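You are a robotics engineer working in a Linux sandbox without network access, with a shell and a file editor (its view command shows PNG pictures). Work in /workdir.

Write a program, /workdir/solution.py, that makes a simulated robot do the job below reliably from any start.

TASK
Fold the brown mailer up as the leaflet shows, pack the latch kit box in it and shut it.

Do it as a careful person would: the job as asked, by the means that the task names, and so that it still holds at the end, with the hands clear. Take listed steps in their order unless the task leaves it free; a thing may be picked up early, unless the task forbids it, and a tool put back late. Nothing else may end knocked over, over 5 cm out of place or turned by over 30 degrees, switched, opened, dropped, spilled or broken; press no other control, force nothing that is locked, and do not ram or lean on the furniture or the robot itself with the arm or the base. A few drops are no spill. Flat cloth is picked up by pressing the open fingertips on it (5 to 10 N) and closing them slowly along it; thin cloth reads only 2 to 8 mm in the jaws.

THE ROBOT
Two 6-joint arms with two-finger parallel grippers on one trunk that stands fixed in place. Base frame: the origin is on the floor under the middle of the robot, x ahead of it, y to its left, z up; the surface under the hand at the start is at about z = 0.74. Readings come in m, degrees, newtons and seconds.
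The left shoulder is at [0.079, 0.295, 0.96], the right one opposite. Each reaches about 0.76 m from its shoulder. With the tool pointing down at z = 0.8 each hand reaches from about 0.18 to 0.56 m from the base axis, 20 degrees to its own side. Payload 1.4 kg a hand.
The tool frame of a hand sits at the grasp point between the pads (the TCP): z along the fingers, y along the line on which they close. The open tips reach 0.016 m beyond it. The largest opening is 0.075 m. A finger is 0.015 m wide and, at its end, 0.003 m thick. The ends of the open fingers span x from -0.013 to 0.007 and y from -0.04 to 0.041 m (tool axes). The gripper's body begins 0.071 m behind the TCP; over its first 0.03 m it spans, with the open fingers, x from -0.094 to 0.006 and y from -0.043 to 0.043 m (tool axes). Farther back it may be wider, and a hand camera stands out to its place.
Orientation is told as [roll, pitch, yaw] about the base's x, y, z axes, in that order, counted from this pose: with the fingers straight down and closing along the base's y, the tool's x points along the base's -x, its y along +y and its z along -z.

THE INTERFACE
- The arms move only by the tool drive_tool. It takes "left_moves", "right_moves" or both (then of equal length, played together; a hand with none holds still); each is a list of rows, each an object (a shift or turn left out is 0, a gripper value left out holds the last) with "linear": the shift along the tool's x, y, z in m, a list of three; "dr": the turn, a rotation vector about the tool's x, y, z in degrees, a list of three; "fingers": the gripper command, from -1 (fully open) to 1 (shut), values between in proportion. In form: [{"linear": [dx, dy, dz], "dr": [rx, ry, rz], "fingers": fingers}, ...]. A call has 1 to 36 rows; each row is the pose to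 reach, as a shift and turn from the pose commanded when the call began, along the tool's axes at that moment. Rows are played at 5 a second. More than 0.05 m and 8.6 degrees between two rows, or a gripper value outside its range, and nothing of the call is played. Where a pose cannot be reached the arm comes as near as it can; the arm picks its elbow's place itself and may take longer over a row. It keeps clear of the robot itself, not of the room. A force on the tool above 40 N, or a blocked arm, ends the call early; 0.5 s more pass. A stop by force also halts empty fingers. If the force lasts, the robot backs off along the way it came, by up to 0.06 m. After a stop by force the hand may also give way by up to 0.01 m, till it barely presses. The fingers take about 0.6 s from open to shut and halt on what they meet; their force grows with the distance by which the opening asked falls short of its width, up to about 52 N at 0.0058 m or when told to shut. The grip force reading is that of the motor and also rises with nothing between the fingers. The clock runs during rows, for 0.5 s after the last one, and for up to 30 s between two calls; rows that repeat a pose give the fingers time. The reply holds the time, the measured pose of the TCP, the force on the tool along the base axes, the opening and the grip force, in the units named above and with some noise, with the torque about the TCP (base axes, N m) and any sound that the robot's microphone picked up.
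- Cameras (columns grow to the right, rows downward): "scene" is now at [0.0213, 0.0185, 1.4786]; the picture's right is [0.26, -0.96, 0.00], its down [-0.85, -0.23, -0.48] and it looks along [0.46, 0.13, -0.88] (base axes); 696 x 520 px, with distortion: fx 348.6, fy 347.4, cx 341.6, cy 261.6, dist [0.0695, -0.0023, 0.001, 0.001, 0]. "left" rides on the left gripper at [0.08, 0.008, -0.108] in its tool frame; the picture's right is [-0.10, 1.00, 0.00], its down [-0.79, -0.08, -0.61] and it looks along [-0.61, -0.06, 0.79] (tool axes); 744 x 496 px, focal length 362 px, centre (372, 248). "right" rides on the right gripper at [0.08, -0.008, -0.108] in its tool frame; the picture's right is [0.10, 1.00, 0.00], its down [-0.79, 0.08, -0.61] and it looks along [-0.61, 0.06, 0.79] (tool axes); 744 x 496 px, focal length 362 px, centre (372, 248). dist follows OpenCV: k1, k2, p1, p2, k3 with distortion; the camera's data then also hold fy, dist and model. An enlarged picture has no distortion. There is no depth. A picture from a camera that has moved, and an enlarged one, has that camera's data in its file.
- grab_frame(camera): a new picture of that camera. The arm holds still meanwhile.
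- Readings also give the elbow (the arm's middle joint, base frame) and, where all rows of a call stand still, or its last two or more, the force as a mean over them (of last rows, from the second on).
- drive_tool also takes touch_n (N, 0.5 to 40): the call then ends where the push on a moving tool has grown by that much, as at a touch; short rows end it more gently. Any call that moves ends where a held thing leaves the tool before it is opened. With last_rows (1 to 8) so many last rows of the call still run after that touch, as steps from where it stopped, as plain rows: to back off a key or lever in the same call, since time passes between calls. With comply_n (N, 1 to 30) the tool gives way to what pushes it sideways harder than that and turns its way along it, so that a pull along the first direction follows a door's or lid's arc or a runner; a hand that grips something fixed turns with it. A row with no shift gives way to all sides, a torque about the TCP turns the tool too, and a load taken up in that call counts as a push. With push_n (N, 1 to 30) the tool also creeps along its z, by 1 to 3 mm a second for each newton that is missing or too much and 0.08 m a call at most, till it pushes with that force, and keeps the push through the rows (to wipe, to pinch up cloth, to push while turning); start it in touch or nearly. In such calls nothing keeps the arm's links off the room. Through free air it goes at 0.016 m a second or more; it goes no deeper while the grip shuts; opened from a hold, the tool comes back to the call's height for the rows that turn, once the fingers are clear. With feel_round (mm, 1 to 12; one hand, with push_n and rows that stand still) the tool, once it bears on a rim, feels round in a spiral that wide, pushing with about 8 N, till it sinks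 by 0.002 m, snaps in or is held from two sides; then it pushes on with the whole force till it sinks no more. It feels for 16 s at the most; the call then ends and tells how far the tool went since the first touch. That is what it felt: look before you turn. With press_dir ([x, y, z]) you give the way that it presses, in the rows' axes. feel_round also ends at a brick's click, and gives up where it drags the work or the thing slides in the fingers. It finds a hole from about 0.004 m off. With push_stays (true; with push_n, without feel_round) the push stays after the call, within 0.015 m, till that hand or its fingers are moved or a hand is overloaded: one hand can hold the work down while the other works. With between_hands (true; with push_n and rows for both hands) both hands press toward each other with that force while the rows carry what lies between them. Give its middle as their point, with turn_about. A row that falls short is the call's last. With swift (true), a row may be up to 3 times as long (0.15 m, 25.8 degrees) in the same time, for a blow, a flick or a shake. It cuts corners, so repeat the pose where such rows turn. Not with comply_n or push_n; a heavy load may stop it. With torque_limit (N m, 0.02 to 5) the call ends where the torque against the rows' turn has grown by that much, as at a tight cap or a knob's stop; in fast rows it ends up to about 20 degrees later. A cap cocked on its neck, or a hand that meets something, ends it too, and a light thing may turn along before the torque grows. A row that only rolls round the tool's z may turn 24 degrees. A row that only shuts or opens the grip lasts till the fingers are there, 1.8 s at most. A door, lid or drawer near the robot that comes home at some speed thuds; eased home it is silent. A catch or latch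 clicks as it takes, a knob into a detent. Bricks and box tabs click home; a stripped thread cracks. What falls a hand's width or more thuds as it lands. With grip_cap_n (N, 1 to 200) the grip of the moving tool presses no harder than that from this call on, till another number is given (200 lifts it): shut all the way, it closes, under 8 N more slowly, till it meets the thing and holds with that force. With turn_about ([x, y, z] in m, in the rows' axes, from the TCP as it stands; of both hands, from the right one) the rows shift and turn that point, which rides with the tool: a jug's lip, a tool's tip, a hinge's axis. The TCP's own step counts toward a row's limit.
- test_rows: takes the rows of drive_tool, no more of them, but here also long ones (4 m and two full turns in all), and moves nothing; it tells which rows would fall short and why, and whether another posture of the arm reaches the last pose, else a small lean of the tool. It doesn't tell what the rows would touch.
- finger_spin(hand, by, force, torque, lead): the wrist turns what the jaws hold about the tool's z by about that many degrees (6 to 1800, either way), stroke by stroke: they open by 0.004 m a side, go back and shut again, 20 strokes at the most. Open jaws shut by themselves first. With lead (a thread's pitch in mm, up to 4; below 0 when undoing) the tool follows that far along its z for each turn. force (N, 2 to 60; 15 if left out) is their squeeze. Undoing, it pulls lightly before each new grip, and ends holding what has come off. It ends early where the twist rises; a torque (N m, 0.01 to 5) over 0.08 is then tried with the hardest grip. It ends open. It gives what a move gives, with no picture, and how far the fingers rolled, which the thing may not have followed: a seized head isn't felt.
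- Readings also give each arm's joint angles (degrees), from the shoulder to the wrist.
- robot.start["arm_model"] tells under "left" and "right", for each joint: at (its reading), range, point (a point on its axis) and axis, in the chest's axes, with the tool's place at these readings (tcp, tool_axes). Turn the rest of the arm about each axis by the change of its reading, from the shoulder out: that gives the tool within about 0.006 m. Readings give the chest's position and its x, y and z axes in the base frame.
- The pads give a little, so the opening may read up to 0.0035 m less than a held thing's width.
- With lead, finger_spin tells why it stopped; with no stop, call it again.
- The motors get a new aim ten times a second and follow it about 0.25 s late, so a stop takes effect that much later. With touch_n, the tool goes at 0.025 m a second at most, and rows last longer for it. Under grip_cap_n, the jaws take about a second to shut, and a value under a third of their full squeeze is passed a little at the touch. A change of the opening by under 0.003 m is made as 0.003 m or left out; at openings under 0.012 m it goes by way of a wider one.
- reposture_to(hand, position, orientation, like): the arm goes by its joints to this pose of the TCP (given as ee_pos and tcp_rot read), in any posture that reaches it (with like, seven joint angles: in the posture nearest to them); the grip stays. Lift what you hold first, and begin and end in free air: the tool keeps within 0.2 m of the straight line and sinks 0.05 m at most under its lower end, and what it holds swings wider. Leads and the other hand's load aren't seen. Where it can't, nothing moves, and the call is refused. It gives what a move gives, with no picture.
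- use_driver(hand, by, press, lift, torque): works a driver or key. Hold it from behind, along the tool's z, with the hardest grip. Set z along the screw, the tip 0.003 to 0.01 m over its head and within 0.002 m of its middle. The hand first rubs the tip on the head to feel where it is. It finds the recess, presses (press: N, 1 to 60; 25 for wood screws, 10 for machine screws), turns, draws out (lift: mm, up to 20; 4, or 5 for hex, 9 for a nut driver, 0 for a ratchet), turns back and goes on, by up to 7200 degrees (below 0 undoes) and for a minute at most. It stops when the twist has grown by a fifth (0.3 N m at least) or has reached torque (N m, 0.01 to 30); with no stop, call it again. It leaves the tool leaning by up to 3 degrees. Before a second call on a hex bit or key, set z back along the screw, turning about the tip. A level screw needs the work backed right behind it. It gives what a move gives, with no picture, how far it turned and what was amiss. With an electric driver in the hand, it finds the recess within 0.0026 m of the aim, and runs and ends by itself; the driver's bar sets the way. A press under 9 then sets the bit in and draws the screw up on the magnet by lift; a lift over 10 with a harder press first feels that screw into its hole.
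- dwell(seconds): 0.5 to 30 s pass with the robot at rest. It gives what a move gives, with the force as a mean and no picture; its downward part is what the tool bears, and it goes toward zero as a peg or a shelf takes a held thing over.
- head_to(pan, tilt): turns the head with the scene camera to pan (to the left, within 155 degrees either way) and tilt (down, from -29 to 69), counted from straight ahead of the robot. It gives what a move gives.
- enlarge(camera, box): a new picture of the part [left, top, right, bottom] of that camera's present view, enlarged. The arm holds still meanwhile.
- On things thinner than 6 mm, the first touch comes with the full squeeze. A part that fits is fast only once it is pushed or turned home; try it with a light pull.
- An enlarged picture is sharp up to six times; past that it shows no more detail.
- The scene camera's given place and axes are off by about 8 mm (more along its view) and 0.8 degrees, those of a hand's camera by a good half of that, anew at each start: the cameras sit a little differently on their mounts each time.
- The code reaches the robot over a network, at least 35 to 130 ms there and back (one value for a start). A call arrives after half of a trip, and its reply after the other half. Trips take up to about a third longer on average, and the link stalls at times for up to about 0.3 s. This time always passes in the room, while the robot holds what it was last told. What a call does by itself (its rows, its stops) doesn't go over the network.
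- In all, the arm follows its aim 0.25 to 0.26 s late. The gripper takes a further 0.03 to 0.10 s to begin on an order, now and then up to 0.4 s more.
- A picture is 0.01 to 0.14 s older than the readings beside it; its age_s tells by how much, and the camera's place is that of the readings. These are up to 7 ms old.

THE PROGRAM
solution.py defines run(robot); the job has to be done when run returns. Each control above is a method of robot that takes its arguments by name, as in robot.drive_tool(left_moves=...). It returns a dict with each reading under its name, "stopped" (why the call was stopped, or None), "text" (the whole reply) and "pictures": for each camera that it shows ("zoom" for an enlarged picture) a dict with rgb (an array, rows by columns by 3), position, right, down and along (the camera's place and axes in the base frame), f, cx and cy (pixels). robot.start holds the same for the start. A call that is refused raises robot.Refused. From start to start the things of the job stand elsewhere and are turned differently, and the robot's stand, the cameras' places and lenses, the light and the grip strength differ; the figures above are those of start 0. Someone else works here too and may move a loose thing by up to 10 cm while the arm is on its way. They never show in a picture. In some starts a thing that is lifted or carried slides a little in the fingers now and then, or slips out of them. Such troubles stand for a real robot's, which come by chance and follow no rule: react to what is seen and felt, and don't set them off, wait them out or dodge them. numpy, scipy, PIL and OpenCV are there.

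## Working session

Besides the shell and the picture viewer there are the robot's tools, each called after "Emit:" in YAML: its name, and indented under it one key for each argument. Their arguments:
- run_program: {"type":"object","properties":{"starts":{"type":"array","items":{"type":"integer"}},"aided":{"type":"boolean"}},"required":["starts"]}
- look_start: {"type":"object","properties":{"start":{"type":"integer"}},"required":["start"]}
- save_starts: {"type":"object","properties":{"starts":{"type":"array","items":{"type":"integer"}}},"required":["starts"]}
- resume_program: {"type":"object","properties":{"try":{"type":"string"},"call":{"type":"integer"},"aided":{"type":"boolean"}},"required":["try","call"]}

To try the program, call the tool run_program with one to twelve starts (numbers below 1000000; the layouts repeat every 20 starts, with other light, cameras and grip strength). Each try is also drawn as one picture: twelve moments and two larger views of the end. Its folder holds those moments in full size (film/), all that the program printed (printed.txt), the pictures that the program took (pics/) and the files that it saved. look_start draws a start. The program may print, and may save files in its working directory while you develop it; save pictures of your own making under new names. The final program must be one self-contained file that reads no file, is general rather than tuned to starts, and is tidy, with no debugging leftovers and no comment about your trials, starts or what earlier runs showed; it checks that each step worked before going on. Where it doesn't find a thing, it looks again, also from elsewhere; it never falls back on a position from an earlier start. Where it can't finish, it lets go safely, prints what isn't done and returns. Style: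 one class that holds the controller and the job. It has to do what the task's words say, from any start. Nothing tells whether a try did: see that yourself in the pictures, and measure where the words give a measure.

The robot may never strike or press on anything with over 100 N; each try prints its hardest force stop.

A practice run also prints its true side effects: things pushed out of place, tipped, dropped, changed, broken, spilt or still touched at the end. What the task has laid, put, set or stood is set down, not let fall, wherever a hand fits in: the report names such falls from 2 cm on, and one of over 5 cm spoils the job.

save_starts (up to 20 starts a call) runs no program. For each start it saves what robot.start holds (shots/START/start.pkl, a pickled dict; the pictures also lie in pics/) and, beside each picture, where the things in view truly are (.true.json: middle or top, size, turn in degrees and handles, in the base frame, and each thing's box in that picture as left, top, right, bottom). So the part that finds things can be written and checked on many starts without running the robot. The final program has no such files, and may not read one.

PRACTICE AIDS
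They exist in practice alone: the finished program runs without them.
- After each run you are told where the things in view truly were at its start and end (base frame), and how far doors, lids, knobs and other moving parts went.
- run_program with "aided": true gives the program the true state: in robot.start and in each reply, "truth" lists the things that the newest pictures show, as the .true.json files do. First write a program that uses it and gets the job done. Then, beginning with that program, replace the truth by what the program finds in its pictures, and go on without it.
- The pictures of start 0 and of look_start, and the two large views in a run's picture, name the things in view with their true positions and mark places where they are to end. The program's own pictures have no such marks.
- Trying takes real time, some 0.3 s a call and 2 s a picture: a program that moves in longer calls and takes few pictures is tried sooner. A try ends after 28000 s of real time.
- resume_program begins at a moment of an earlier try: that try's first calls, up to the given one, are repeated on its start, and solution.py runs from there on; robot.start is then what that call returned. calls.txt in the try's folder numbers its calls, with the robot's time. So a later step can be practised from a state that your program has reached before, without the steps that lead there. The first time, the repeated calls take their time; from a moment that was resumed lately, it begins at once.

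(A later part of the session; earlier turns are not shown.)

```bash
cd /workdir; ls; wc -l src/*.py; cat mk.sh; cat exp/v1.py; cat src/60_job.py; cat src/90_dev.py
```

```text
clear.py
dry.py
exp
geo.py
mk.sh
o.py
o2.py
old
ov.py
pics
rng.py
runs
shots
show.py
solution.py
src
start0
sum.py
tl.py
v
vt.py
  450 src/00_base.py
   28 src/05_kit.py
  208 src/06_model.py
   61 src/07_moves.py
  323 src/20_control.py
  120 src/30_prepare.py
  296 src/40_fold.py
   90 src/50_shut.py
   70 src/60_job.py
   99 src/90_dev.py
 1745 total
#!/bin/bash
# build a development solution.py: mk.sh exp/<file>.py
cd /workdir; cat src/[0-8]*.py src/9*.py $1 > solution.py; python3 -c "import ast;ast.parse(open('solution.py').read())"
def experiment(j):
    k = int(os.getcwd().split('start')[-1]); old = j.note; armed = {}
    if k % 3 == 1: armed[10 - k % 2] = 245
    if k % 3 == 2: armed[15] = 183 if k % 2 else 160
    def note(tag, *a):
        old(tag, *a)
        if tag == 'sweep' and armed.get(j.step) == a[0]:
            del armed[j.step]; raise Setback('FORCED')
    j.note = note
    j.work()
    # ---- The job ----

    def achieve(self, what, action, *details, shape=None, least=None, clicks=0):
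        """Repeat an action, which should bend some creases to `shape`, till they stay at `least`
        degrees and so many clicks were heard. An action that bends no crease tells by itself
        when it is done."""
        self.clicks = 0
        for _ in range(TRIES):
            self.note("step", what)
            try:
                done = action(*details)
                if shape:
                    self.locate(shape)
            except Setback as setback:
                self.note("setback", setback)
                done = False
                self.let_go()
                self.search(shape or {})
            if shape:
                done = all(self.creases[name] > least for name in shape) and self.clicks >= clicks
            if done:
                return
        raise Unfinished(what)

    def survey(self):
        """Find the blank and calibrate both arms on it. Tells whether it lay still meanwhile."""
        self.park(*HANDS)
        self.find_blank()
        for hand in HANDS:
            self.calibrate(hand)
        before = self.frame
        self.locate()
        after = self.frame
        self.note("still", after - before)
        # What both arms seem to be off by is the scene camera's doing.
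        shift = np.mean([arm.error[6:8] for arm in self.arms.values()], 0)
        for values in self.scene_error[:2], *(arm.error[6:8] for arm in self.arms.values()):
            values -= shift
        self.frame = before - [*shift, 0]
        self.note("blank")
        return np.abs(after - before).max() < 0.01 and np.hypot(*(after - before)[:2]) < 0.003

    def set_up(self):
        """Square the blank up, and calibrate the arms anew at its place."""
        self.square_up()
        return self.survey()

    def work(self):
        self.achieve("the arms could not be calibrated", self.survey)
        self.achieve("the kit box could not be set aside", self.clear_kit)
        self.achieve("the blank could not be squared up", self.set_up)
        self.achieve("the front wall is not up", self.raise_front, "right", "left",
                     shape={"front": 85}, least=76)
        self.achieve("the back wall is not up", self.raise_back, "left", "right",
                     shape={"back": 82}, least=68)
        for hand in "right", "left":
            for ear in "back_ear", "front_ear":
                self.achieve(f"a {hand} ear is not folded in", self.fold_flap, hand, ear,
                             shape={f"{hand} {ear}": 85}, least=72)
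        for hand in "left", "right":
            self.achieve(f"the {hand} side wall is not rolled in", self.roll_side, hand,
                         shape={f"{hand} {panel}": 90 for panel in ("outer", "top", "inner")},
                         least=65, clicks=2)
        self.achieve("the kit box is not packed", self.pack)
        for hand in "right", "left":
            self.achieve(f"the lid's {hand} wing is not folded", self.fold_flap, hand, "wing",
                         shape={hand + " wing": 85}, least=76)
        self.achieve("the tuck flap is not folded", self.crease_tuck, "right", shape={"tuck": 47}, least=33)
        self.achieve("the lid is not shut", self.shut_lid, "right", shape={"lid": 90, "tuck": 90}, least=80)


import pickle, os, time, glob, traceback
np.set_printoptions(precision=1, suppress=True, linewidth=200)
SHORT={'front wall':'F','back wall':'B','lid':'lid','tuck flap':'tuck','left front ear':'eLF','right front ear':'eRF','left back ear':'eLB','right back ear':'eRB','left outer wall':'oL','right outer wall':'oR','left wall top':'tL','right wall top':'tR','left inner wall':'iL','right inner wall':'iR','left lid wing':'wL','right lid wing':'wR'}
NAME={'F':'front','B':'back','lid':'lid','tuck':'tuck'}
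for _s,_h in (('L','left'),('R','right')):
    NAME.update({f'e{_s}F':_h+' front_ear',f'e{_s}B':_h+' back_ear','o'+_s:_h+' outer','t'+_s:_h+' top','i'+_s:_h+' inner','w'+_s:_h+' wing'})
def log(*a):
    with open('log.txt', 'a') as f: print(*a, file=f)
class Halt(Exception): pass
class Counting:
    def __init__(s, robot, n=0): s.r, s.n, s.start, s.Refused, s.truth = robot, n, robot.start, robot.Refused, {}
    def __getattr__(s, k):
        f = getattr(s.r, k)
        def g(**kw):
            s.n += 1
            t0 = time.time(); r = f(**kw); t1 = time.time()
            with open('times.txt', 'a') as o: print(s.n, k, '%.2f %.2f %.2f %.1f' % (t0 - s.__dict__.get('t1', t0), t1 - t0, r.get('clock', -1), t1 % 86400), len(kw.get('left_moves') or kw.get('right_moves') or []), file=o)
            s.t1 = t1
            for t in r.get('truth', []) or []: s.truth[t['name']] = t
            if r.get('stopped') or 'out of reach' in r.get('text', ''): log('   STOPPED call', s.n, str(r['stopped'])[:90], [l[:300] for l in r['text'].split('\n') if 'stop' in l and 'stopped in' not in l or 'reach' in l])
            if r.get('heard'): log('   call', s.n, 'heard', str(r['heard'])[:200])
            return r
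        return g
class Dev(MailerJob):
    skip = 0; stop_at = 99; max_fail = 4
    def save(self, name):
        pickle.dump((self.robot.n, {k: v for k, v in self.__dict__.items() if k not in ('robot','shots','skip','stop_at','max_fail')}), open(f'cp_{name}.pkl', 'wb'))
    def load(self, path):
        self.robot.n, d = pickle.load(open('/workdir/runs/' + path, 'rb')); self.__dict__.update(d); self.skip = self.step; self.step = 0; self.fails = 0
    def achieve(self, what, *a, **k):
        self.step = self.__dict__.get('step', 0)
        if self.step >= self.stop_at: raise Halt
        if self.step >= self.skip:
            self.save(str(self.step)); log(f'=== {self.step} call {self.robot.n} t {self.reply["clock"]:.0f} real {time.time()-T0:.0f}: {what}'); self.first = True
            MailerJob.achieve(self, what, *a, **k)
        self.step += 1
    def note(self, tag, *a):
        if tag == 'step':
            if not self.first and (self.step not in (1, 11) or self.first is None):
                self.fails = self.__dict__.get('fails', 0) + 1; print('retry', self.step, a[0]); log('--- retry call', self.robot.n); self.save(f'{self.step}r{self.fails}')
                if self.fails > self.max_fail: raise Halt
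            self.first = False if self.first else None
        elif tag == 'setback': print('setback', self.step, a[0]); log('SETBACK', a[0], [f.name for f in traceback.extract_tb(a[0].__traceback__)][1:]); self.ang('at setback'); self.snap('setback')
        elif tag == 'measure':
            view, (f, c) = a; t = self.angles(); tf = self.true_frame()
            wrong = ' '.join(f'{k}={c[NAME[k]]:.0f}/{v:.0f}' for k, v in t.items() if abs(c[NAME[k]] - v) > 4)
            log(f'  measure {agreement(view, f, c):.2f} at {f*[1000,1000,57.3]}', '' if tf is None else f'err {(f-tf-self.__dict__.get("bias",0))*[1000,1000,57.3]}', wrong if t else ' '.join(f'{k}={c[v]:.0f}' for k, v in NAME.items() if abs(c[v] - self.creases[v]) > 3))
            self.keep(f'm{self.step}', view.picture, (f, c), view.clear)
        elif tag == 'blank':
            tf = self.true_frame(); self.bias = 0 if tf is None else self.frame - tf; log('blank', self.frame*[1000,1000,57.3], 'bias', self.bias*np.array([1000,1000,57.3]))
        elif tag == 'views': log('views', [v[1] and round(float(v[1].share), 2) for v in a[0]])
        elif tag in ('kit', 'hover'):
            k = self.robot.truth.get('latch kit box'); log(tag, a[0] if a[0] is None else a[0]*[1000,1000,57.3], k and (k['centre'], k['yaw'], k['tilt']), *[np.degrees(x) for x in a[1:]])
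        elif tag == 'still': log(tag, a[0]*[1000,1000,57.3])
        elif tag == 'sweep': self.ang(f'{a[0]:.0f} {a[1].round().astype(int)}')
        elif a: log(tag, *a)
        else: self.ang(tag)
    def true_frame(self):
        if 'brown mailer' not in self.robot.truth: return None
        a = self.angles(); P = []; Q = []
        for n, t in self.robot.truth.items():
            k = SHORT.get(n[13:])
            if k is None: continue
            s = 'L' if 'L' in k else 'R'; A = dict(front=a.get('F'), back=a.get('B'), lid=a.get('lid'), tuck=a.get('tuck'), front_ear=a.get(f'e{s}F'), back_ear=a.get(f'e{s}B'), outer=a.get('o' + s), top=a.get('t' + s), inner=a.get('i' + s), wing=a.get('w' + s))
            p, c = {'F': ('front', (0, -90.5)), 'B': ('back', (0, 90.5)), 'lid': ('lid', (0, 179)), 'tuck': ('tuck', (0, 265)), 'eF': ('front_ear', (116.5, -89)), 'eB': ('back_ear', (116.5, 89)), 'o': ('outer', (125, 0)), 't': ('top', (160.1, 0)), 'i': ('inner', (194.1, 0)), 'w': ('wing', (105.5, 177.5))}[k.replace('L', '').replace('R', '')]
            x = p
            while x and A[x] is not None: x = HINGES[x][0]
            if x or p in ('lid', 'tuck', 'wing'): continue
            P.append(on_panel(p, (*c, 1.4), **{k: v or 0 for k, v in A.items()}) * [-1 if s == 'L' else 1, 1, 1]); Q.append(t['centre'])
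        P.append((0, 0, 1.4)); Q.append(self.robot.truth['brown mailer']['centre'])
        return least_squares(lambda x: (to_base(x, P) - Q)[:, :2].ravel() * 1000, self.frame).x
    def changed(self, h):
        L = self.__dict__.setdefault('_last', {}); p = np.r_[self.where(h), self.reply[h + '_ft_force'], self.gap(h) * 3]
        if h in L and np.abs(L[h] - p).max() < 3: return False
        L[h] = p; return True
    def angles(self):
        return {SHORT.get(n[13:], n[13:]): t['now'] for n, t in self.robot.truth.items() if 'now' in t}
    def look(self, *a):
        self.robot.truth = {}
        return MailerJob.look(self, *a)
    def keep(self, tag, pic, fit=None, clear=None):
        with open('shots.pkl', 'ab') as f: pickle.dump((tag, {**pic, 'rgb': cv2.imencode('.png', pic['rgb'])[1]}, fit, None if clear is None else cv2.imencode('.png', clear)[1], self.angles(), self.true_frame()), f)
    def snap(self, tag, cam=None):
        self.keep(tag, self.robot.grab_frame(camera=cam)['pictures'][cam] if cam else self.look(to_base(self.frame, [(u, v, w) for u in (-230, 230) for v in (-125, 200) for w in (0, 120)]), 0))
    def ang(self, tag, full=False):
        old = self.__dict__.setdefault('_old', {})
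        m = self.robot.truth.get('brown mailer'); a = self.angles(); f = m and self.true_frame() + self.__dict__.get('bias', 0)
        log(f'[{tag}]', ' '.join(f'{k}={a[k]:.{int(abs(a[k])<10)}f}' for k in sorted(a) if (abs(a[k]) > 1.5 if full else abs(a[k] - old.get(k, 0)) > 1.5) and not old.update({k: a[k]})), '|', m and '%.0f %.0f y%.1f' % (*to_frame(self.frame, [*f[:2], 0])[:2], np.degrees(f[2] - self.frame[2])) + (' UP%.0f t%.0f' % ((m['centre'][2] - .7415) * 1000, m['tilt']) if m['tilt'] > .9 else '') or '',
              '|', *['%s:%.0f %.0f %.0f F(%.0f %.0f %.0f) o%.0f' % (h[0], *self.where(h), *(np.array(self.reply[h + "_ft_force"]) @ turn([0,0,self.frame[2]])*[SIDE[h],1,1]), self.gap(h)) for h in HANDS if self.where(h)[2] < 200 and self.changed(h)])
T0 = time.time()
def run(robot):
    if 'scene' in robot.start.get('pictures', {}) and 'arm_model' in robot.start: job = Dev(Counting(robot))
    else: job = Dev.__new__(Dev); job.robot = Counting(robot)
    try: experiment(job); print('DONE')
    except Halt: print('HALT at', job.step)
    except Unfinished as e: print('UNFINISHED', e); job.snap('unfinished')
    job.ang('end', True)
G=goal; O=leaning
```

```bash
cd /workdir; cat src/00_base.py src/05_kit.py
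```

```text
"""Fold a roll-end mailer, pack the latch kit box in it and shut it.

Lengths in the mailer's frame are in mm: u runs to the right along the hinge of the lid, v from
the front wall to the back wall, w up from the table. The base frame is in metres. A hand's pose
is that of the point between its fingertips.
"""
import re
from contextlib import suppress
from types import SimpleNamespace

import cv2
import numpy as np
from scipy.optimize import least_squares, lsq_linear
from scipy.spatial.distance import cdist
from scipy.spatial.transform import Rotation

HANDS = ("left", "right")
SIDE = {"left": -1, "right": 1}
OTHER = {"left": "right", "right": "left"}
TABLE = 0.74
CARD = 2.8
KIT = (104.0, 50.0, 28.0)
ROW_TIME = 0.2
CREASE_TIME = 15
TRIES = 5

# Frames (x, y, yaw) at which the arms work best: for the flat blank, for folding the small flaps,
# for rolling the side walls in, for shutting the lid, and for the kit box while it waits.
BLANK_PLACE = np.array([0.36, 0.03, -np.pi / 2])
FLAP_PLACE = np.array([0.385, 0.02, -np.pi / 2])
BOX_PLACE = np.array([0.415, 0.03, -np.pi / 2])
LID_PLACE = np.array([0.41, 0.0, -np.pi / 2])
KIT_PLACE = np.array([0.55, -0.23, -2.1])
BENCH = np.array([(x, y, TABLE) for x in (0.15, 0.8) for y in (-0.5, 0.55)])
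HEAD_POSES = ((0, 60), (25, 55), (-25, 55), (0, 45))

# The arm: its six joints among the seven readings, the fingertips in the tool frame, and how far
# friction keeps each joint behind its command.
JOINTS = [0, 1, 3, 4, 5, 6]
TOOL_DOWN = np.diag([-1.0, 1.0, -1.0])
TIP = np.array([0.007, 0.0, 0.014])
LAG = np.radians([0.25, 0.75, 0.65, 0.5, 0.45, 0.4])
# How far plans keep from the joints' limits; the elbow stays well bent.
MARGINS = np.array([(0.03, -0.03)] * 2 + [(0.5, -0.03)] + [(0.03, -0.03)] * 3)
STIFFNESS = np.array([80.0, 80.0, 80.0, 10.0, 10.0, 10.0])
# What lies between the motors and the links: give under weight (rad per N m) and play (rad).
GIVE = np.array([0.0, 0.76, 0.47, 5.3, 5.8, 0.0]) * 1e-3
PLAY_BY_MOTION = np.array([3.3, 1.1, 0.5, 0.5, 1.15, 1.1]) * 1e-3
PLAY_BY_WEIGHT = np.array([0.0, 0.0, 0.0, 2.0, 2.0, 0.0]) * 1e-3
# An arm's own errors, as mean and spread: six joint zeros, the shift and the tilt of its foot,
# the fingers' place across the tool, and the turn of the hand camera.
ERROR_MEAN = np.array([0, 5, 2.5, 0, 0, 0, 0, 0, -0.7, 0, 0, -1.1, 0, 0, 0]) * 1e-3
ERROR_SPREAD = np.array([20, 6, 7, 25, 25, 40, 15, 15, 1.5, 3, 20, 0.8, 6, 6, 6]) * 1e-3

# The right half of the flat blank's outline.
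HALF_BLANK = np.array([
    (0, -110.5), (5.5, -112.2), (9.5, -116.3), (11, -121.8), (90, -121.8), (90, -120.3),
    (119, -118.3), (144, -104.5), (144, -66), (140, -62), (156.3, -60.6), (156.3, -56.5),
    (223.5, -53.5), (223.5, 53.5), (156.3, 56.5), (156.3, 60.6), (140, 62), (144, 66),
    (144, 104.5), (119, 118.3), (90, 120.3), (82, 124), (91, 125.5), (100, 131), (109, 139),
    (118, 149), (127, 160), (135.5, 173), (135.5, 212), (82.2, 230.5), (82.2, 236.5),
    (77.3, 236.5), (77.3, 270), (75.5, 279), (70.5, 286.7), (63, 291.7), (54, 293.5), (0, 293.5)])
BLANK = np.vstack([HALF_BLANK, (HALF_BLANK * [-1, 1])[-2:0:-1]])
SLOTS = [np.array([(84.3, 18.6), (84.3, 43.2), (88.7, 43.2), (88.7, 18.6)])[::a * b] * [a, b]
         for a in (1, -1) for b in (1, -1)]

# The panels of the right half: the panel each hangs on, and its crease's place and direction.
HINGES = {
    "front": (None, (0, -59), (-1, 0)), "back": (None, (0, 59), (1, 0)),
    "lid": ("back", (0, 121.9), (1, 0)), "tuck": ("lid", (0, 236.5), (1, 0)),
    "front_ear": ("front", (90, 0), (0, -1)), "back_ear": ("back", (90, 0), (0, -1)),
    "outer": (None, (93.2, 0), (0, -1)), "top": ("outer", (156.3, 0), (0, -1)),
    "inner": ("top", (163.1, 0), (0, -1)), "wing": ("lid", (82.2, 0), (0, -1))}
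MIDDLE = ("front", "back", "lid", "tuck")
# Their outlines, counterclockwise; None is the floor.
OUTLINES = {
    None: [(93.2, -59), (93.2, 59)], "front": [(90, -121.8), (90, -59)],
    "back": [(90, 59), (90, 121.9)], "lid": [(82.2, 121.9), (82.2, 236.5)],
    "tuck": [(77.3, 236.5), (77.3, 272), (70.5, 286.7), (56, 293.5)],
    "front_ear": [(90, -62), (90, -120.3), (119, -118.3), (144, -104.5), (144, -62)],
    "back_ear": [(90, 62), (144, 62), (144, 104.5), (119, 118.3), (90, 120.3)],
    "outer": [(93.2, -60.6), (156.3, -60.6), (156.3, 60.6), (93.2, 60.6)],
    "top": [(156.3, -56.5), (163.1, -56.5), (163.1, 56.5), (156.3, 56.5)],
    "inner": [(163.1, -56.5), (223.5, -53.5), (223.5, 53.5), (163.1, 56.5)],
    "wing": [(82.2, 124), (91, 125.5), (109, 139), (127, 160), (135.5, 173), (135.5, 212),
             (82.2, 230.5)]}
FLAT = dict.fromkeys([*MIDDLE] + [f"{hand} {panel}" for hand in HANDS for panel in HINGES
                                  if panel not in MIDDLE], 0.0)


class Setback(Exception):
    """A step was cut short, and may be tried again."""


class Unfinished(Exception):
    """The job cannot be taken further."""


def unit(v):
    v = np.asarray(v, float)
    return v / np.linalg.norm(v)


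def cross(a, b):
    return np.stack([a[..., 1] * b[..., 2] - a[..., 2] * b[..., 1],
                     a[..., 2] * b[..., 0] - a[..., 0] * b[..., 2],
                     a[..., 0] * b[..., 1] - a[..., 1] * b[..., 0]], -1)


def turn(vector):
    return cv2.Rodrigues(np.asarray(vector, float))[0]


def turn_vector(rotation):
    return Rotation.from_matrix(rotation).as_rotvec()


def read_pose(reply, hand):
    rotation = Rotation.from_euler("xyz", reply[hand + "_tcp_rot"], degrees=True).as_matrix()
    return np.array(reply[hand + "_ee_pos"]), rotation @ TOOL_DOWN


def read_arm(start, hand):
    model, chest = start["arm_model"][hand], np.array(start["chest position"])
    axes = np.array(model["axis"])[JOINTS]
    at = np.radians(model["at"])[JOINTS]
    return SimpleNamespace(
        at=at, limits=np.radians(model["range"])[JOINTS],
        points=np.array(model["point"])[JOINTS] + chest,
        axes=axes / np.linalg.norm(axes, axis=1)[:, None], tcp=np.array(model["tcp"]) + chest,
        tool=Rotation.from_matrix(np.array(model["tool_axes"]).T).as_matrix(),
        error=ERROR_MEAN.copy(), aim=at.copy(), way=np.zeros(6), sent=at.copy(),
        command=read_pose(start, hand), opening=0.075, force=np.zeros(6))


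def chain(arm, q):
    """The TCP, the tool's axes, and each joint's point and axis, as the motors read them."""
    rotation, shift = np.eye(3), np.zeros(3)
    points, axes = np.empty((6, 3)), np.empty((6, 3))
    for i in range(6):
        points[i], axes[i] = rotation @ arm.points[i] + shift, rotation @ arm.axes[i]
        rotation = rotation @ turn(arm.axes[i] * (q[i] - arm.at[i]))
        shift = points[i] - rotation @ arm.points[i]
    return rotation @ arm.tcp + shift, rotation @ arm.tool, points, axes


def error_terms(arm, q, way):
    """The fingertips' pose as read, its Jacobian, and its error: a known part, and one column
    for each of the arm's own errors."""
    tcp, tool, points, axes = chain(arm, q)
    tip = tcp + tool @ TIP
    jacobian = np.vstack([cross(axes, tip - points).T, axes.T])
    masses = np.array([0.0, 1.47, 0.98, 0.47, 0.4, 0.7])[:, None]
    centres = np.array([points[0], (points[1] + points[2]) / 2, (points[2] + points[3]) / 2,
                        (points[3] + points[5]) / 2, points[5], tcp + tool @ [-0.04, 0, -0.09]])
    levers = (np.cumsum((masses * centres)[::-1], 0)[::-1]
              - np.cumsum(masses[::-1], 0)[::-1] * points)
    weight = 9.81 * (axes[:, 1] * levers[:, 0] - axes[:, 0] * levers[:, 1])
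    known = jacobian @ (GIVE * weight + PLAY_BY_WEIGHT * np.tanh(weight / 0.1)
                        - PLAY_BY_MOTION * way)
    known[:3] += (0.0004 * tool[:, 2] - 0.0011 * np.array([axes[1, 1], -axes[1, 0], 0.0])
                  - 0.002 * (points[3] - points[1]))
    columns = np.zeros((6, 12))
    columns[:, :6] = jacobian
    columns[:3, 6:9] = np.eye(3)
    columns[:3, 9:11] = cross(np.eye(3)[:2], tip - points[0]).T
    columns[3:5, 9:11] = np.eye(2)
    columns[:3, 11] = tool[:, 0]
    return tip, tool, jacobian, known, columns


def true_pose(arm, q, way):
    tip, tool, jacobian, known, columns = error_terms(arm, q, way)
    error = known + columns @ arm.error[:12]
    return tip + error[:3], turn(error[3:]) @ tool, jacobian


def solve_joints(arm, tip, tool, q, way=0.0, as_read=False):
    """Joint readings near q for a pose, and by how much (m) they miss it. The tool's turn
    yields before its place."""
    scale = np.array([1, 1, 1, 0.05, 0.05, 0.05])
    low, high = (arm.limits if as_read else arm.limits + MARGINS).T
    q, best = np.clip(q, low, high), (None, np.inf)
    for _ in range(50):
        if as_read:
            at, axes, points, joint_axes = chain(arm, q)
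            jacobian = np.vstack([cross(joint_axes, at - points).T, joint_axes.T])
        else:
            at, axes, jacobian = true_pose(arm, q, way)
        miss = np.r_[tip - at, turn_vector(tool @ axes.T)] * scale
        if np.linalg.norm(miss) < best[1]:
            best = q, np.linalg.norm(miss)
            slope = np.vstack([jacobian * scale[:, None], 1e-3 * np.eye(6)])
            step = lsq_linear(slope, np.r_[miss, np.zeros(6)], method="bvls",
                              bounds=(np.maximum(low - q, -0.4), np.minimum(high - q, 0.4))).x
        else:
            step = step / 2
        if np.abs(step).max() < 1e-4:
            break
        q = best[0] + step
    return best


def split_rows(arms, starts, rows):
    """Rows of (joint command, opening) for each hand, with long steps split. Near a stretched
    elbow or wrist the steps are short, as the links follow the motors only slowly there."""
    fine = {hand: [] for hand in rows}
    for ends in zip(*rows.values()):
        parts = 1
        for hand, (q, _) in zip(rows, ends):
            (p0, r0), (p1, r1) = chain(arms[hand], starts[hand])[:2], chain(arms[hand], q)[:2]
            stretch = 1 / np.maximum(np.sin([starts[hand], q] * np.array([0, 0, 0.5, 0, 1, 0])), 0.2)
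            parts = max(parts, np.linalg.norm(p1 - p0) / 0.047,
                        np.degrees(np.linalg.norm(turn_vector(r1 @ r0.T))) / 8.2,
                        *np.abs(stretch[1] - stretch[0])[[2, 4]] / [0.1, 0.4])
        for hand, (q, opening) in zip(rows, ends):
            steps = np.linspace(starts[hand], q, int(np.ceil(parts)) + 1)[1:]
            fine[hand] += [(step, opening) for step in steps]
        starts = {hand: q for hand, (q, _) in zip(rows, ends)}
    return fine


def goal(place, axes, opening=0.0, force=(0, 0, 0), torque=(0, 0, 0)):
    """Where a hand is to be, how far open (mm), and how it is to push (N) and twist (N m) there."""
    return np.array(place, float), axes, opening, np.array([*force, *torque], float)


def shifted(target, shift=(0, 0, 0), back=0.0):
    """A goal moved by `shift` and drawn `back` along its fingers, with no push."""
    place, axes, opening, _ = target
    return goal(place + shift - back * axes[:, 2], axes, opening)


def tool_axes(along, camera):
    """The tool frame with its fingers pointing `along` and its camera on the side `camera`."""
    z = unit(along)
    x = unit(camera - (camera @ z) * z)
    return np.column_stack([x, cross(z, x), z])


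def leaning(toward, tilt, camera):
    """The tool frame whose fingers lean by `tilt` toward one bearing, with the camera at another
    (degrees from the u axis)."""
    toward, tilt, camera = np.radians([toward, tilt, camera])
    return (turn(tilt * np.array([np.sin(toward), -np.cos(toward), 0]))
            @ tool_axes([0, 0, -1], np.array([np.cos(camera), np.sin(camera), 0])))


def pad(place, axes, opening, force=(0, 0, 0), facing=1):
    """The goal that puts the tip of one pad at `place`: the one facing along the tool's y, or
    (facing -1) against it."""
    return goal(place + facing * axes[:, 1] * opening / 2, axes, opening, force)


def poke(place, normal, axes, force=(0, 0, 0)):
    """The goal in which the shut fingers' end, coming along `normal`, meets a face at `place`."""
    middle = place - normal * (np.abs(normal @ axes) @ [5.5, 3.0, 0.0])
    return goal(middle + axes @ [5.5, 0, -1], axes, 0, force)


def folded(panel, angles):
    """The turn and the shift that take a panel from the flat blank to where it is folded."""
    if panel is None:
        return np.eye(3), np.zeros(3)
    parent, place, direction = HINGES[panel]
    rotation, shift = folded(parent, angles)
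    own = turn(np.radians(angles.get(panel, 0.0)) * np.array([*direction, 0.0]))
    pivot = np.array([*place, CARD / 2])
    return rotation @ own, shift + rotation @ (pivot - own @ pivot)


def on_panel(panel, place, **angles):
    rotation, shift = folded(panel, angles)
    return rotation @ place + shift


def to_base(frame, points):
    """Points of a frame (x, y, yaw) on the table, given in mm, in the base frame."""
    return np.asarray(points, float) @ turn([0, 0, frame[2]]).T / 1000 + [*frame[:2], TABLE]


def to_frame(frame, points):
    return (np.asarray(points, float) - [*frame[:2], TABLE]) @ turn([0, 0, frame[2]]) * 1000


def lifted(outline, w):
    outline = np.asarray(outline, float)
    return np.concatenate([outline, np.full(outline.shape[:-1] + (1,), float(w))], -1)


def moved(picture, correction):
    """The picture with its camera shifted and turned by `correction`."""
    rotation = turn(correction[3:6])
    return {**picture, "position": picture["position"] + correction[:3],
            **{key: rotation @ picture[key] for key in ("right", "down", "along")}}


def project(picture, points):
    offset = points - picture["position"]
    depth = np.maximum(offset @ picture["along"], 1e-3)
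    x, y = offset @ picture["right"] / depth, offset @ picture["down"] / depth
    if "dist" in picture:
        k1, k2, p1, p2, k3 = picture["dist"]
        r = np.minimum(x * x + y * y, 4.0)
        gain = 1 + r * (k1 + r * (k2 + r * k3))
        x, y = (x * gain + 2 * p1 * x * y + p2 * (r + 2 * x * x),
                y * gain + p1 * (r + 2 * y * y) + 2 * p2 * x * y)
    return np.stack([picture["cx"] + picture["f"] * x,
                     picture["cy"] + picture.get("fy", picture["f"]) * y], -1)


def sample(image, pixels):
    pixels = pixels.astype(np.float32)
    return cv2.remap(image, pixels[..., 0], pixels[..., 1], cv2.INTER_LINEAR,
                     borderMode=cv2.BORDER_REPLICATE)


def warmth(rgb):
    """High on brown card, low on the bench and on the robot."""
    smooth = cv2.GaussianBlur(rgb.astype(np.float32), (0, 0), 0.7)
    return smooth[..., 0] - 0.5 * (smooth[..., 1] + smooth[..., 2])


def blank_edges():
    """Points along the blank's plain edges, with their outward normals."""
    points, normals = [], []
    for outline in [BLANK] + SLOTS:
        for a, b in zip(outline, np.roll(outline, -1, 0)):
            count = int(np.linalg.norm(b - a) / 4)
            for k in range(count if count > 1 else 0):
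                u, v = a + (b - a) * (k + 0.5) / count
                at_tab = abs(u) > 222 and 17 < abs(v) < 45
                at_cut = (135 < abs(u) < 150 and 58 < abs(v) < 64
                          or 80 < abs(u) < 100 and 118 < v < 132)
                if not (at_tab or at_cut):
                    points.append((u, v, CARD))
                    normals.append(unit([b[1] - a[1], a[0] - b[0], 0]))
    return np.array(points), np.array(normals)


def match_edges(picture, image, points, normals, reach, hidden=None):
    """Where, within `reach` pixels of each edge point, the image falls off most steeply outward.
    Gives the points that found an edge, with the edge's pixel and normal."""
    at = project(picture, points)
    along = project(picture, points + 0.001 * cross(normals, np.array([0.0, 0, 1]))) - at
    out = along[:, ::-1] * [1, -1] / np.maximum(np.linalg.norm(along, axis=1), 1e-9)[:, None]
    out *= np.sign(np.sum(out * (project(picture, points + 0.001 * normals) - at), 1))[:, None]
    seen = np.all((at > 4) & (at < np.array(image.shape[::-1]) - 5), 1)
    if hidden is not None:
        seen[seen] = ~hidden[at[seen, 1].astype(int), at[seen, 0].astype(int)]
    index = np.flatnonzero(seen)
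    if len(index) < 20:
        return index[:0], at[:0], out[:0]
    at, out = at[index], out[index]
    steps = np.arange(-reach - 3, reach + 3.01, 0.5)
    profile = sample(image, at[:, None] + out[:, None] * steps[:, None])
    fall, steps = profile[:, :-4] - profile[:, 4:], steps[2:-2]
    best = (fall * (1 - 0.4 * (steps / (reach + 3)) ** 2))[:, 1:-1].argmax(1) + 1
    before, peak, after = (fall[np.arange(len(at)), best + k] for k in (-1, 0, 1))
    fine = np.clip(0.5 * (before - after) / np.minimum(before - 2 * peak + after, -1e-6), -1, 1)
    good = peak > max(3.0, 0.3 * np.percentile(peak, 75))
    return index[good], (at + out * (steps[best] + 0.5 * fine)[:, None])[good], out[good]


def fit_blank(picture, frame, spread, reaches, hidden=None):
    """Fit the flat blank's outline to a picture by correcting the camera (6 values) and the
    blank's frame (3 values), each by about its `spread`."""
    image, x, spread = warmth(picture["rgb"]), np.zeros(9), np.array(spread)
    points, normals = blank_edges()
    for reach in reaches:
        now = frame + x[6:]
        index, pixels, out = match_edges(moved(picture, x), image, to_base(now, points),
                                         normals @ turn([0, 0, now[2]]).T, reach, hidden)
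        if len(index) < 50:
            return None

        def misses(y):
            at = project(moved(picture, y * spread), to_base(frame + (y * spread)[6:], points[index]))
            return np.r_[np.sum((at - pixels) * out, 1), 0.5 * y]

        fit = least_squares(misses, x / spread, loss="cauchy", f_scale=max(0.5, reach / 5),
                            x_scale="jac", max_nfev=15)
        x = fit.x * spread
    close = np.abs(fit.fun[:-9]) < 1.2
    slope = fit.jac[:-9, :6] / spread[:6]
    return SimpleNamespace(camera=x[:6], frame=frame + x[6:], share=close.mean(),
                           count=int(close.sum()), information=slope.T @ slope)


def gripper_mask(hand):
    """Where a hand's own open gripper may stand in its camera's picture."""
    outline = np.array([(270, 180), (310, 190), (310, 380), (440, 380), (440, 330), (450, 170),
                        (505, 170), (565, 260), (744, 370), (744, 496), (75, 496), (80, 385),
                        (210, 255)])
    if hand == "right":
        outline = outline * [-1, 1] + [744, 0]
    return cv2.fillPoly(np.zeros((496, 744), np.uint8), [outline.astype(np.int32)], 1) > 0


def find_fingertips(pictures, tool):
    """The middle of the open fingertips, as the first picture's camera is said to see it."""
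    left, top, zoom = 200, 150, 4
    grey = np.percentile([p["rgb"][top:top + 120, left:left + 350].mean(2) for p in pictures], 75, 0)
    grey = cv2.resize(grey.astype(np.float32), None, fx=zoom, fy=zoom, interpolation=cv2.INTER_CUBIC)
    picture, rays = pictures[0], []
    for start in (0, 175 * zoom):
        part = grey[:, start:start + 175 * zoom]
        level = (np.percentile(part[-60:], 12) + np.median(part[:100])) / 2
        labels = cv2.connectedComponents((part < level).astype(np.uint8))[1]
        if not labels[-1].any():
            return None
        rows, columns = np.nonzero(labels == np.bincount(labels[-1][labels[-1] > 0]).argmax())
        end = (rows > rows.min() + 3) & (rows <= rows.min() + 8)
        x = left + (start + columns[end].mean() + 0.5) / zoom - 0.5
        y = top + (rows.min() + 0.5) / zoom - 0.5
        rays.append(picture["along"] + (picture["right"] * (x - picture["cx"])
                                        + picture["down"] * (y - picture["cy"])) / picture["f"])
    span = np.column_stack([-rays[0], rays[1]])
    depths = np.linalg.lstsq(span, 0.078 * tool[:, 1], rcond=None)[0]
    if np.linalg.norm(span @ depths - 0.078 * tool[:, 1]) > 0.002:
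        return None
    return picture["position"] + (depths[0] * rays[0] + depths[1] * rays[1]) / 2



def fit_errors(arm, views, seen):
    """An arm's errors from views (picture, fit, joints, their last ways) of the blank, in which
    the fingertips are `seen` at a place of the tool frame. Also each view's miss (m)."""
    equations = []
    for picture, fit, q, way in views:
        tip, tool, _, known, columns = error_terms(arm, q, way)
        lever = tip + tool @ (seen - TIP) - picture["position"]
        found = picture["position"] + fit.camera[:3] + turn(fit.camera[3:]) @ lever
        carry = np.eye(6)
        carry[:3, 3:] = -cross(np.eye(3), lever)
        doubt = (0.25 * carry @ np.linalg.inv(fit.information) @ carry.T
                 + np.diag([0.0004] * 3 + [0.0015] * 3) ** 2)
        equations.append((np.hstack([columns, np.vstack([np.zeros((3, 3)), tool])]),
                          np.r_[found - tip, fit.camera[3:]] - known, np.linalg.inv(doubt)))
    trust = np.ones(len(equations))
    for _ in range(5):
        normal, right = np.diag(ERROR_SPREAD ** -2.0), ERROR_MEAN / ERROR_SPREAD ** 2
        for share, (a, b, weight) in zip(trust, equations):
            normal, right = normal + share * a.T @ weight @ a, right + share * a.T @ weight @ b
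        error = np.linalg.solve(normal, right)
        trust = [1 / (1 + (a @ error - b) @ weight @ (a @ error - b) / 20)
                 for a, b, weight in equations]
    return error, np.array([np.linalg.norm((a @ error - b)[:3]) for a, b, _ in equations])


def kit_corners(frame, low=0.0):
    return to_base(frame, [(u * KIT[0] / 2, v * KIT[1] / 2, w)
                           for u in (-1, 1) for v in (-1, 1) for w in (low, KIT[2])])


def fit_kit(picture, near=(0.42, -0.15), low=0.0):
    """The frame of the blue patch whose outline is that of the kit box, or None. Under the
    height `low` the box may lie in shadow."""
    rgb = cv2.GaussianBlur(picture["rgb"].astype(np.float32), (0, 0), 0.8)
    tint = (rgb[..., 2] - rgb[..., 0]) / (rgb.sum(2) + 30)
    blue = (tint > np.percentile(tint, 70) + 0.08).astype(np.uint8)
    scale = picture["f"] / 750
    blue = cv2.morphologyEx(blue, cv2.MORPH_CLOSE, np.ones((int(16 * scale) | 1,) * 2, np.uint8))
    bearings = np.radians(np.arange(0, 360, 10))
    bearings = np.array([np.cos(bearings), np.sin(bearings)])
    best = (2.5 * scale, None)
    for outline in cv2.findContours(blue, cv2.RETR_EXTERNAL, cv2.CHAIN_APPROX_SIMPLE)[0]:
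        if not 2000 < cv2.contourArea(cv2.convexHull(outline)) / scale ** 2 < 20000:
            continue
        extent = (outline[:, 0] @ bearings).max(0)
        for yaw in np.radians([0, 45, 90, 135]):
            fit = least_squares(
                lambda x: (project(picture, kit_corners(x, low)) @ bearings).max(0) - extent - 0.5,
                [*near, yaw], x_scale=[0.01, 0.01, 0.2], max_nfev=25)
            best = min(best, (np.sqrt(np.mean(fit.fun ** 2)), fit.x), key=lambda b: b[0])
    return best[1]
```

```bash
cd /workdir; cat src/06_model.py src/07_moves.py
```

```text
def own_side(creases, hand):
    """The creases' angles under the names that they have on a hand's side."""
    return {name.removeprefix(hand + " "): angle for name, angle in creases.items()}


def build_model():
    """The panels, each with its side and the half-planes that bound it, and points along their
    edges, each with its panel's number and its outward normal."""
    panels, owners, points, normals = [], [], [], []
    for panel, outline in OUTLINES.items():
        outline, hands = np.array(outline, float), HANDS
        if panel in MIDDLE or panel is None:
            outline, hands = np.vstack([outline, outline[::-1] * [-1, 1]]), ["right"]
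        sides = np.roll(outline, -1, 0) - outline
        lengths = np.linalg.norm(sides, axis=1)
        outward = sides[:, ::-1] * [1, -1] / lengths[:, None]
        for hand in hands:
            for corner, side, length, normal in zip(outline, sides, lengths, outward):
                count = int(length / 5)
                points += [(*corner + side * (k + 0.5) / count, CARD / 2) for k in range(count)]
                normals += [(*normal, 0)] * count
                owners += [len(panels)] * count
            panels.append((hand, panel, outward, np.sum(outward * outline, 1)))
    return SimpleNamespace(panels=panels, owners=np.array(owners), points=np.array(points),
                           normals=np.array(normals))


MODEL = build_model()


def pose_model(creases):
    """Each panel's turn and shift, and the place of each edge point."""
    turns, shifts = [], []
    for hand, panel, _, _ in MODEL.panels:
        rotation, shift = folded(panel, own_side(creases, hand))
        turns.append(rotation * [[SIDE[hand]], [1], [1]])
        shifts.append(shift * [SIDE[hand], 1, 1])
    turns, shifts = np.array(turns), np.array(shifts)
    return turns, shifts, np.einsum("nij,nj->ni", turns[MODEL.owners], MODEL.points) + shifts[MODEL.owners]


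def first_hit(turns, shifts, eye, points):
    """How far behind each point its line of sight first meets a panel, and which."""
    lengths = np.linalg.norm(points - eye, axis=1)
    depths = np.full((len(turns), len(points)), np.inf)
    for k, (_, _, outward, bounds) in enumerate(MODEL.panels):
        origin, rays = (eye - shifts[k]) @ turns[k], (points - eye) @ turns[k]
        share = (CARD / 2 - origin[2]) / np.where(rays[:, 2] == 0, 1e-9, rays[:, 2])
        inside = np.all((origin[:2] + share[:, None] * rays[:, :2]) @ outward.T <= bounds, 1)
        depths[k, inside] = ((share - 1) * lengths)[inside]
    return depths.min(0), depths.argmin(0)


def visible_edges(view, frame, creases):
    """The model's edge points that a view should show: their numbers, their offsets to the card's
    surface, their pixels and outward normals, and whether they lie on the outline."""
    turns, shifts, points = pose_model(creases)
    eye, faces = to_frame(frame, view.picture["position"]), turns[MODEL.owners, :, 2]
    normals = np.einsum("nij,nj->ni", turns[MODEL.owners], MODEL.normals)
    across = cross(points - eye, cross(normals, faces))
    across /= np.copysign(np.linalg.norm(across, axis=1), np.sum(across * normals, 1))[:, None]
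    offsets = faces * CARD / 2 * np.sign(np.sum(across * faces, 1))[:, None]
    depths, hits = first_hit(turns, shifts, eye, np.vstack([points - across, points + offsets + 2.5 * across]))
    (inner, outer), (own, beyond) = depths.reshape(2, -1), hits.reshape(2, -1)
    outline = np.isinf(outer)
    behind = turns[beyond, :, 2]
    flush = (~outline & (np.abs(np.sum(behind * faces, 1)) > 0.9)
             & (np.abs(np.sum(behind * (points - shifts[beyond]), 1) - CARD / 2) < 2.5))
    offsets[~outline] = 0
    pixels = project(view.picture, to_base(frame, points + offsets))
    out = project(view.picture, to_base(frame, points + offsets + across)) - pixels
    seen = (((own == MODEL.owners) | (inner > -4)) & (outer > -6) & ~flush
            & (sample(view.clear, pixels[None])[0] > 0))
    return np.flatnonzero(seen), offsets[seen], pixels[seen], out[seen], outline[seen]


def edge_strength(view, pixels, out, outline, steps):
    """How much the picture looks like the expected edges, `steps` mm outward from them: the
    outline is a fall of warmth, any other edge a step or a dark line in brightness."""
    grid = pixels[:, None] + out[:, None] * steps[:, None]
    along = out[:, None, ::-1] * [1, -1]

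    def read(image, at):
        return sum(sample(image, grid + at * out[:, None] + k * along) for k in (-2, 0, 2)) / 3

    fall = (read(view.warmth, -1) - read(view.warmth, 1)) / view.contrast
    before, on, after = (read(view.light, at) for at in (-2.5, 0, 2.5))
    step = np.abs(read(view.light, -1) - read(view.light, 1))
    return np.where(outline[:, None], fall, np.maximum(np.minimum(before, after) - on, 0.7 * step) / 0.15)


def make_view(picture, capsules):
    """A picture made ready for fitting, with the arms' capsules (two ends, radius) masked."""
    clear = np.zeros(picture["rgb"].shape[:2], np.uint8)
    clear[6:-6, 6:-6] = 1
    for first, last, radius in capsules:
        for centre in np.linspace(first, last, 8):
            depth = (centre - picture["position"]) @ picture["along"]
            if depth > 0.1:
                cv2.circle(clear, np.clip(project(picture, centre), -9999, 9999).astype(int),
                           int(radius * picture["f"] / depth), 0, -1)
    image = warmth(picture["rgb"])
    low, high = np.percentile(image, (30, 90))
    light = cv2.GaussianBlur(picture["rgb"].astype(np.float32).mean(2), (0, 0), 0.7)
    return SimpleNamespace(picture=picture, clear=clear, warmth=image, light=np.log(light + 15),
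                           contrast=max(0.3 * (high - low), 5))


def support(view, frame, creases):
    """For each edge point in view, how well the picture bears it out, from 0 to 1, and its
    weight: points that fall on the same spot of the picture share one."""
    _, _, pixels, out, outline = visible_edges(view, frame, creases)
    if len(pixels) == 0:
        return np.zeros(1), np.ones(1)
    strength = edge_strength(view, pixels, out, outline, np.array([-1.5, 0, 1.5]))
    spacing = 5 * np.median(np.linalg.norm(out, axis=1))
    crowd = np.maximum(1 - (cdist(pixels, pixels) / spacing) ** 2, 0).sum(1)
    return np.clip((strength * [0.8, 1, 0.8]).max(1), 0, 1), 1 / crowd


def score(view, frame, creases):
    marks, weights = support(view, frame, creases)
    return float(weights @ (marks - 0.55))


def agreement(view, frame, creases):
    marks, weights = support(view, frame, creases)
    return float(weights @ marks / weights.sum())


def refine(view, frame, creases, reaches, spread=5.0):
    """Fit the frame and the creases' angles to the nearest edges within `reaches` mm."""
    names = list(creases)
    start = np.array([*frame, *creases.values()], float)
    scale, x = np.array([0.05, 0.05, 0.3] + [spread] * len(names)), np.zeros(len(start))

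    def state(y):
        values = start + y * scale
        return values[:3], dict(zip(names, values[3:]))

    for reach in reaches:
        index, offsets, pixels, out, outline = visible_edges(view, *state(x))
        if len(index) < 40:
            break
        steps = np.arange(-reach, reach + 0.1, 0.5)
        strength = edge_strength(view, pixels, out, outline, steps)
        best = (strength * (1 - 0.5 * (steps / reach) ** 2)).argmax(1)
        found = np.clip(strength[np.arange(len(best)), best], 0, 1)
        weights = (found > 0.4) * found * np.where(outline, 1, 0.3)
        targets, normals = pixels + out * steps[best, None], out / np.sum(out * out, 1)[:, None]

        def misses(y):
            now, angles = state(y)
            at = project(view.picture, to_base(now, pose_model(angles)[2][index] + offsets))
            return np.sum((at - targets) * normals, 1)

        miss = misses(x)
        slope = np.column_stack([misses(x + 0.01 * e) - miss for e in np.eye(len(x))]) / 0.01
        step = np.zeros(len(x))
        for width in np.array([1, 0.5, 0.3, 0.2, 0.2]) * max(reach, 3):
            trust = 0.2 * weights / (1 + ((miss + slope @ step) / width) ** 2) / max(reach / 3, 1) ** 2
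            step = -np.linalg.solve(slope.T * trust @ slope + np.eye(len(x)), slope.T * trust @ miss + x)
        x = x + step
    return state(x)


def fit_mailer(view, frame, guesses, loose, reaches=(14, 9, 5)):
    """The frame and the creases that fit a view best, from several guesses of the creases. Those
    named in `loose` may have any angle."""
    fits = []
    for creases in guesses:
        place, creases = refine(view, frame, creases, reaches)
        for name in loose:
            options = [creases] + [{**creases, name: angle} for angle in range(-12, 109, 4)]
            marks = [score(view, place, option) for option in options]
            creases = options[np.argmax(marks) if max(marks) > marks[0] + 2 else 0]
        fits.append(refine(view, place, creases, (5, 3, 3)))
    return max(fits, key=lambda fit: score(view, *fit))


def search_mailer(picture, near, creases):
    """Rough frames that the mailer may have, the likeliest first, by its outline as seen near a
    place."""
    cell, half = 0.005, 64
    x, y = np.meshgrid(np.arange(-0.2, 1.05, cell), np.arange(-0.7, 0.9, cell))
    rgb = cv2.GaussianBlur(picture["rgb"].astype(np.float32), (0, 0), 1.0)
    tint = np.clip((rgb[..., 0] - rgb[..., 2]) / (rgb.sum(2) + 60), -0.05, 0.2)
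    plan = sample(tint, project(picture, np.stack([x, y, np.full_like(x, TABLE)], -1)))
    points, eye, matches = pose_model(creases)[2], picture["position"], []
    for yaw in np.radians(np.arange(-180, 180, 4)):
        rays = to_base((*near[:2], yaw), points) - eye
        shadow = ((eye + rays * (TABLE - eye[2]) / rays[:, 2:])[:, :2] - near[:2]) / cell + half
        shape = np.zeros((2 * half + 1, 2 * half + 1), np.uint8)
        for k in range(len(MODEL.panels)):
            corners = np.round(shadow[MODEL.owners == k] * 16).astype(np.int32)
            cv2.fillPoly(shape, [cv2.convexHull(corners)], 1, shift=4)
        ring = cv2.dilate(shape, np.ones((7, 7), np.uint8)) - shape
        rim = shape - cv2.erode(shape, np.ones((7, 7), np.uint8))
        kernel = 0.5 * rim / rim.sum() + 0.5 * shape / shape.sum() - ring / ring.sum()
        match = cv2.matchTemplate(plan, kernel.astype(np.float32), cv2.TM_CCORR)
        row, column = np.unravel_index(match.argmax(), match.shape)
        at = (row + half, column + half)
        matches.append((match[row, column], np.array([x[at], y[at], yaw])))
    marks = np.array([mark for mark, _ in matches])
    peaks = np.flatnonzero(marks >= np.max([np.roll(marks, k) for k in range(-4, 5)], 0))
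    return [matches[k][1] for k in sorted(peaks, key=lambda k: -marks[k])[:3]]


def tipped(target, tip):
    """A goal that goes along when the mailer is tipped over its edge on the hand's side."""
    place, axes, opening, force = target
    rotation, pivot = turn([0, np.radians(tip), 0]), np.array([93.0, 0, 0])
    return pivot + rotation @ (place - pivot), rotation @ axes, opening, force


def by_front(tip=0.0, press=0.0):
    """The goal of a hand that holds the front wall."""
    return tipped(goal((40, -59, 38), leaning(180, 45, 0), 0, (0, 0, -press)), tip)


def by_lid(high=False, tip=0.0, press=0.0, back=88.5, opening=0.0):
    """The goal of a hand that holds the lid, with the back wall standing at the angle `back`."""
    place = on_panel("back", (*((55, 225) if high else (62, 175)), CARD / 2), back=back)
    axes = turn([np.radians(back - 90), 0, 0]) @ leaning(180, 58, 0)
    return tipped(goal(place, axes, opening, (0, 0, -press)), tip)


def along(course, value):
    """A table's other columns, interpolated at a value of its first."""
    return [np.interp(value, course[:, 0], column) for column in course.T[1:]]


# For each small flap: where the fingertip pushes it, how the hand leans at first and at last
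# (see `leaning`), and the push.
FLAP_PUSHES = {
    "back_ear": ((130, 77, 0), (180, 58, -85), (135, 55, -120), 1.5),
    "front_ear": ((130, -77, 0), (175, 62, -90), (160, 55, -110), 1.5),
    "wing": ((124, 192, 0), (180, 58, -85), (135, 55, -120), 2.5)}

# Rolling a side wall in: the inner wall's slope; the creases outer and top; the fingertip's
# distance from the inner crease; how the hand leans; its opening; the push.
ROLL_COURSE = np.array([
    (16, 10, 3, 46, 165, 62, -95, 0, 0.5), (55, 42, 7, 46, 165, 60, -95, 0, 1.1),
    (100, 86, 8, 46, 140, 45, -90, 0, 1.3), (120, 91, 17, 46, 130, 41, -90, 30, 2.2),
    (150, 90, 46, 46, 120, 38, -90, 62, 2.2), (180, 90, 78, 46, 112, 36, -90, 66, 2.4),
    (220, 90, 88, 48, 100, 34, -90, 50, 2.4), (245, 90, 90, 51, 88, 33, -90, 33, 1.5),
    (270, 90, 90, 52, 90, 33, -90, 10, 0.0)])

# The kit box's way into the mailer, round the front of the open wing.
KIT_ROUTE = ((260, -10, 30), (170, -15, 92), (7, -12, 92), (7, -3, 70), (7, 3, 24))

# Tucking the lid in: the tuck flap's slope; the lid's crease; the front fingertip's distance from
# the flap's crease; the hand's roll; the rear fingertip's gap to the lid; the push along v and w.
TUCK_COURSE = np.array([
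    (25, 0, 48, -5, 40, 0, 0), (50, 3, 48, -7, 35, -0.3, -0.5), (72, 11, 48, -10, 25, -0.3, -1.8),
    (98, 14, 48, -12, 15, 0.4, -3.2), (126, 14, 46, -12, 0, 0.8, -4), (144, 29, 42, -12, 0, -0.3, -4.5),
    (160, 45, 38, -2, 0, 0, -4.5), (175, 60, 35, 12, 0, 0.4, -4.5), (183, 70, 28, 18, 0, 0.4, -4.5)])


def rolling(slope, snug=0.0):
    """The goal of the hand that rolls a side wall in, and the inner wall's axes, at a slope. The
    jaws are closer by `snug`."""
    outer, top, far, *lean, opening, push = along(ROLL_COURSE, slope)
    angles = {"outer": outer, "top": top, "inner": slope - outer - top}
    face = folded("inner", angles)[0]
    place = on_panel("inner", (163.1 + far, -5, -2 * (slope < 200)), **angles)
    return pad(place, leaning(*lean), opening - snug, push * face[:, 2], facing=-1), face
```

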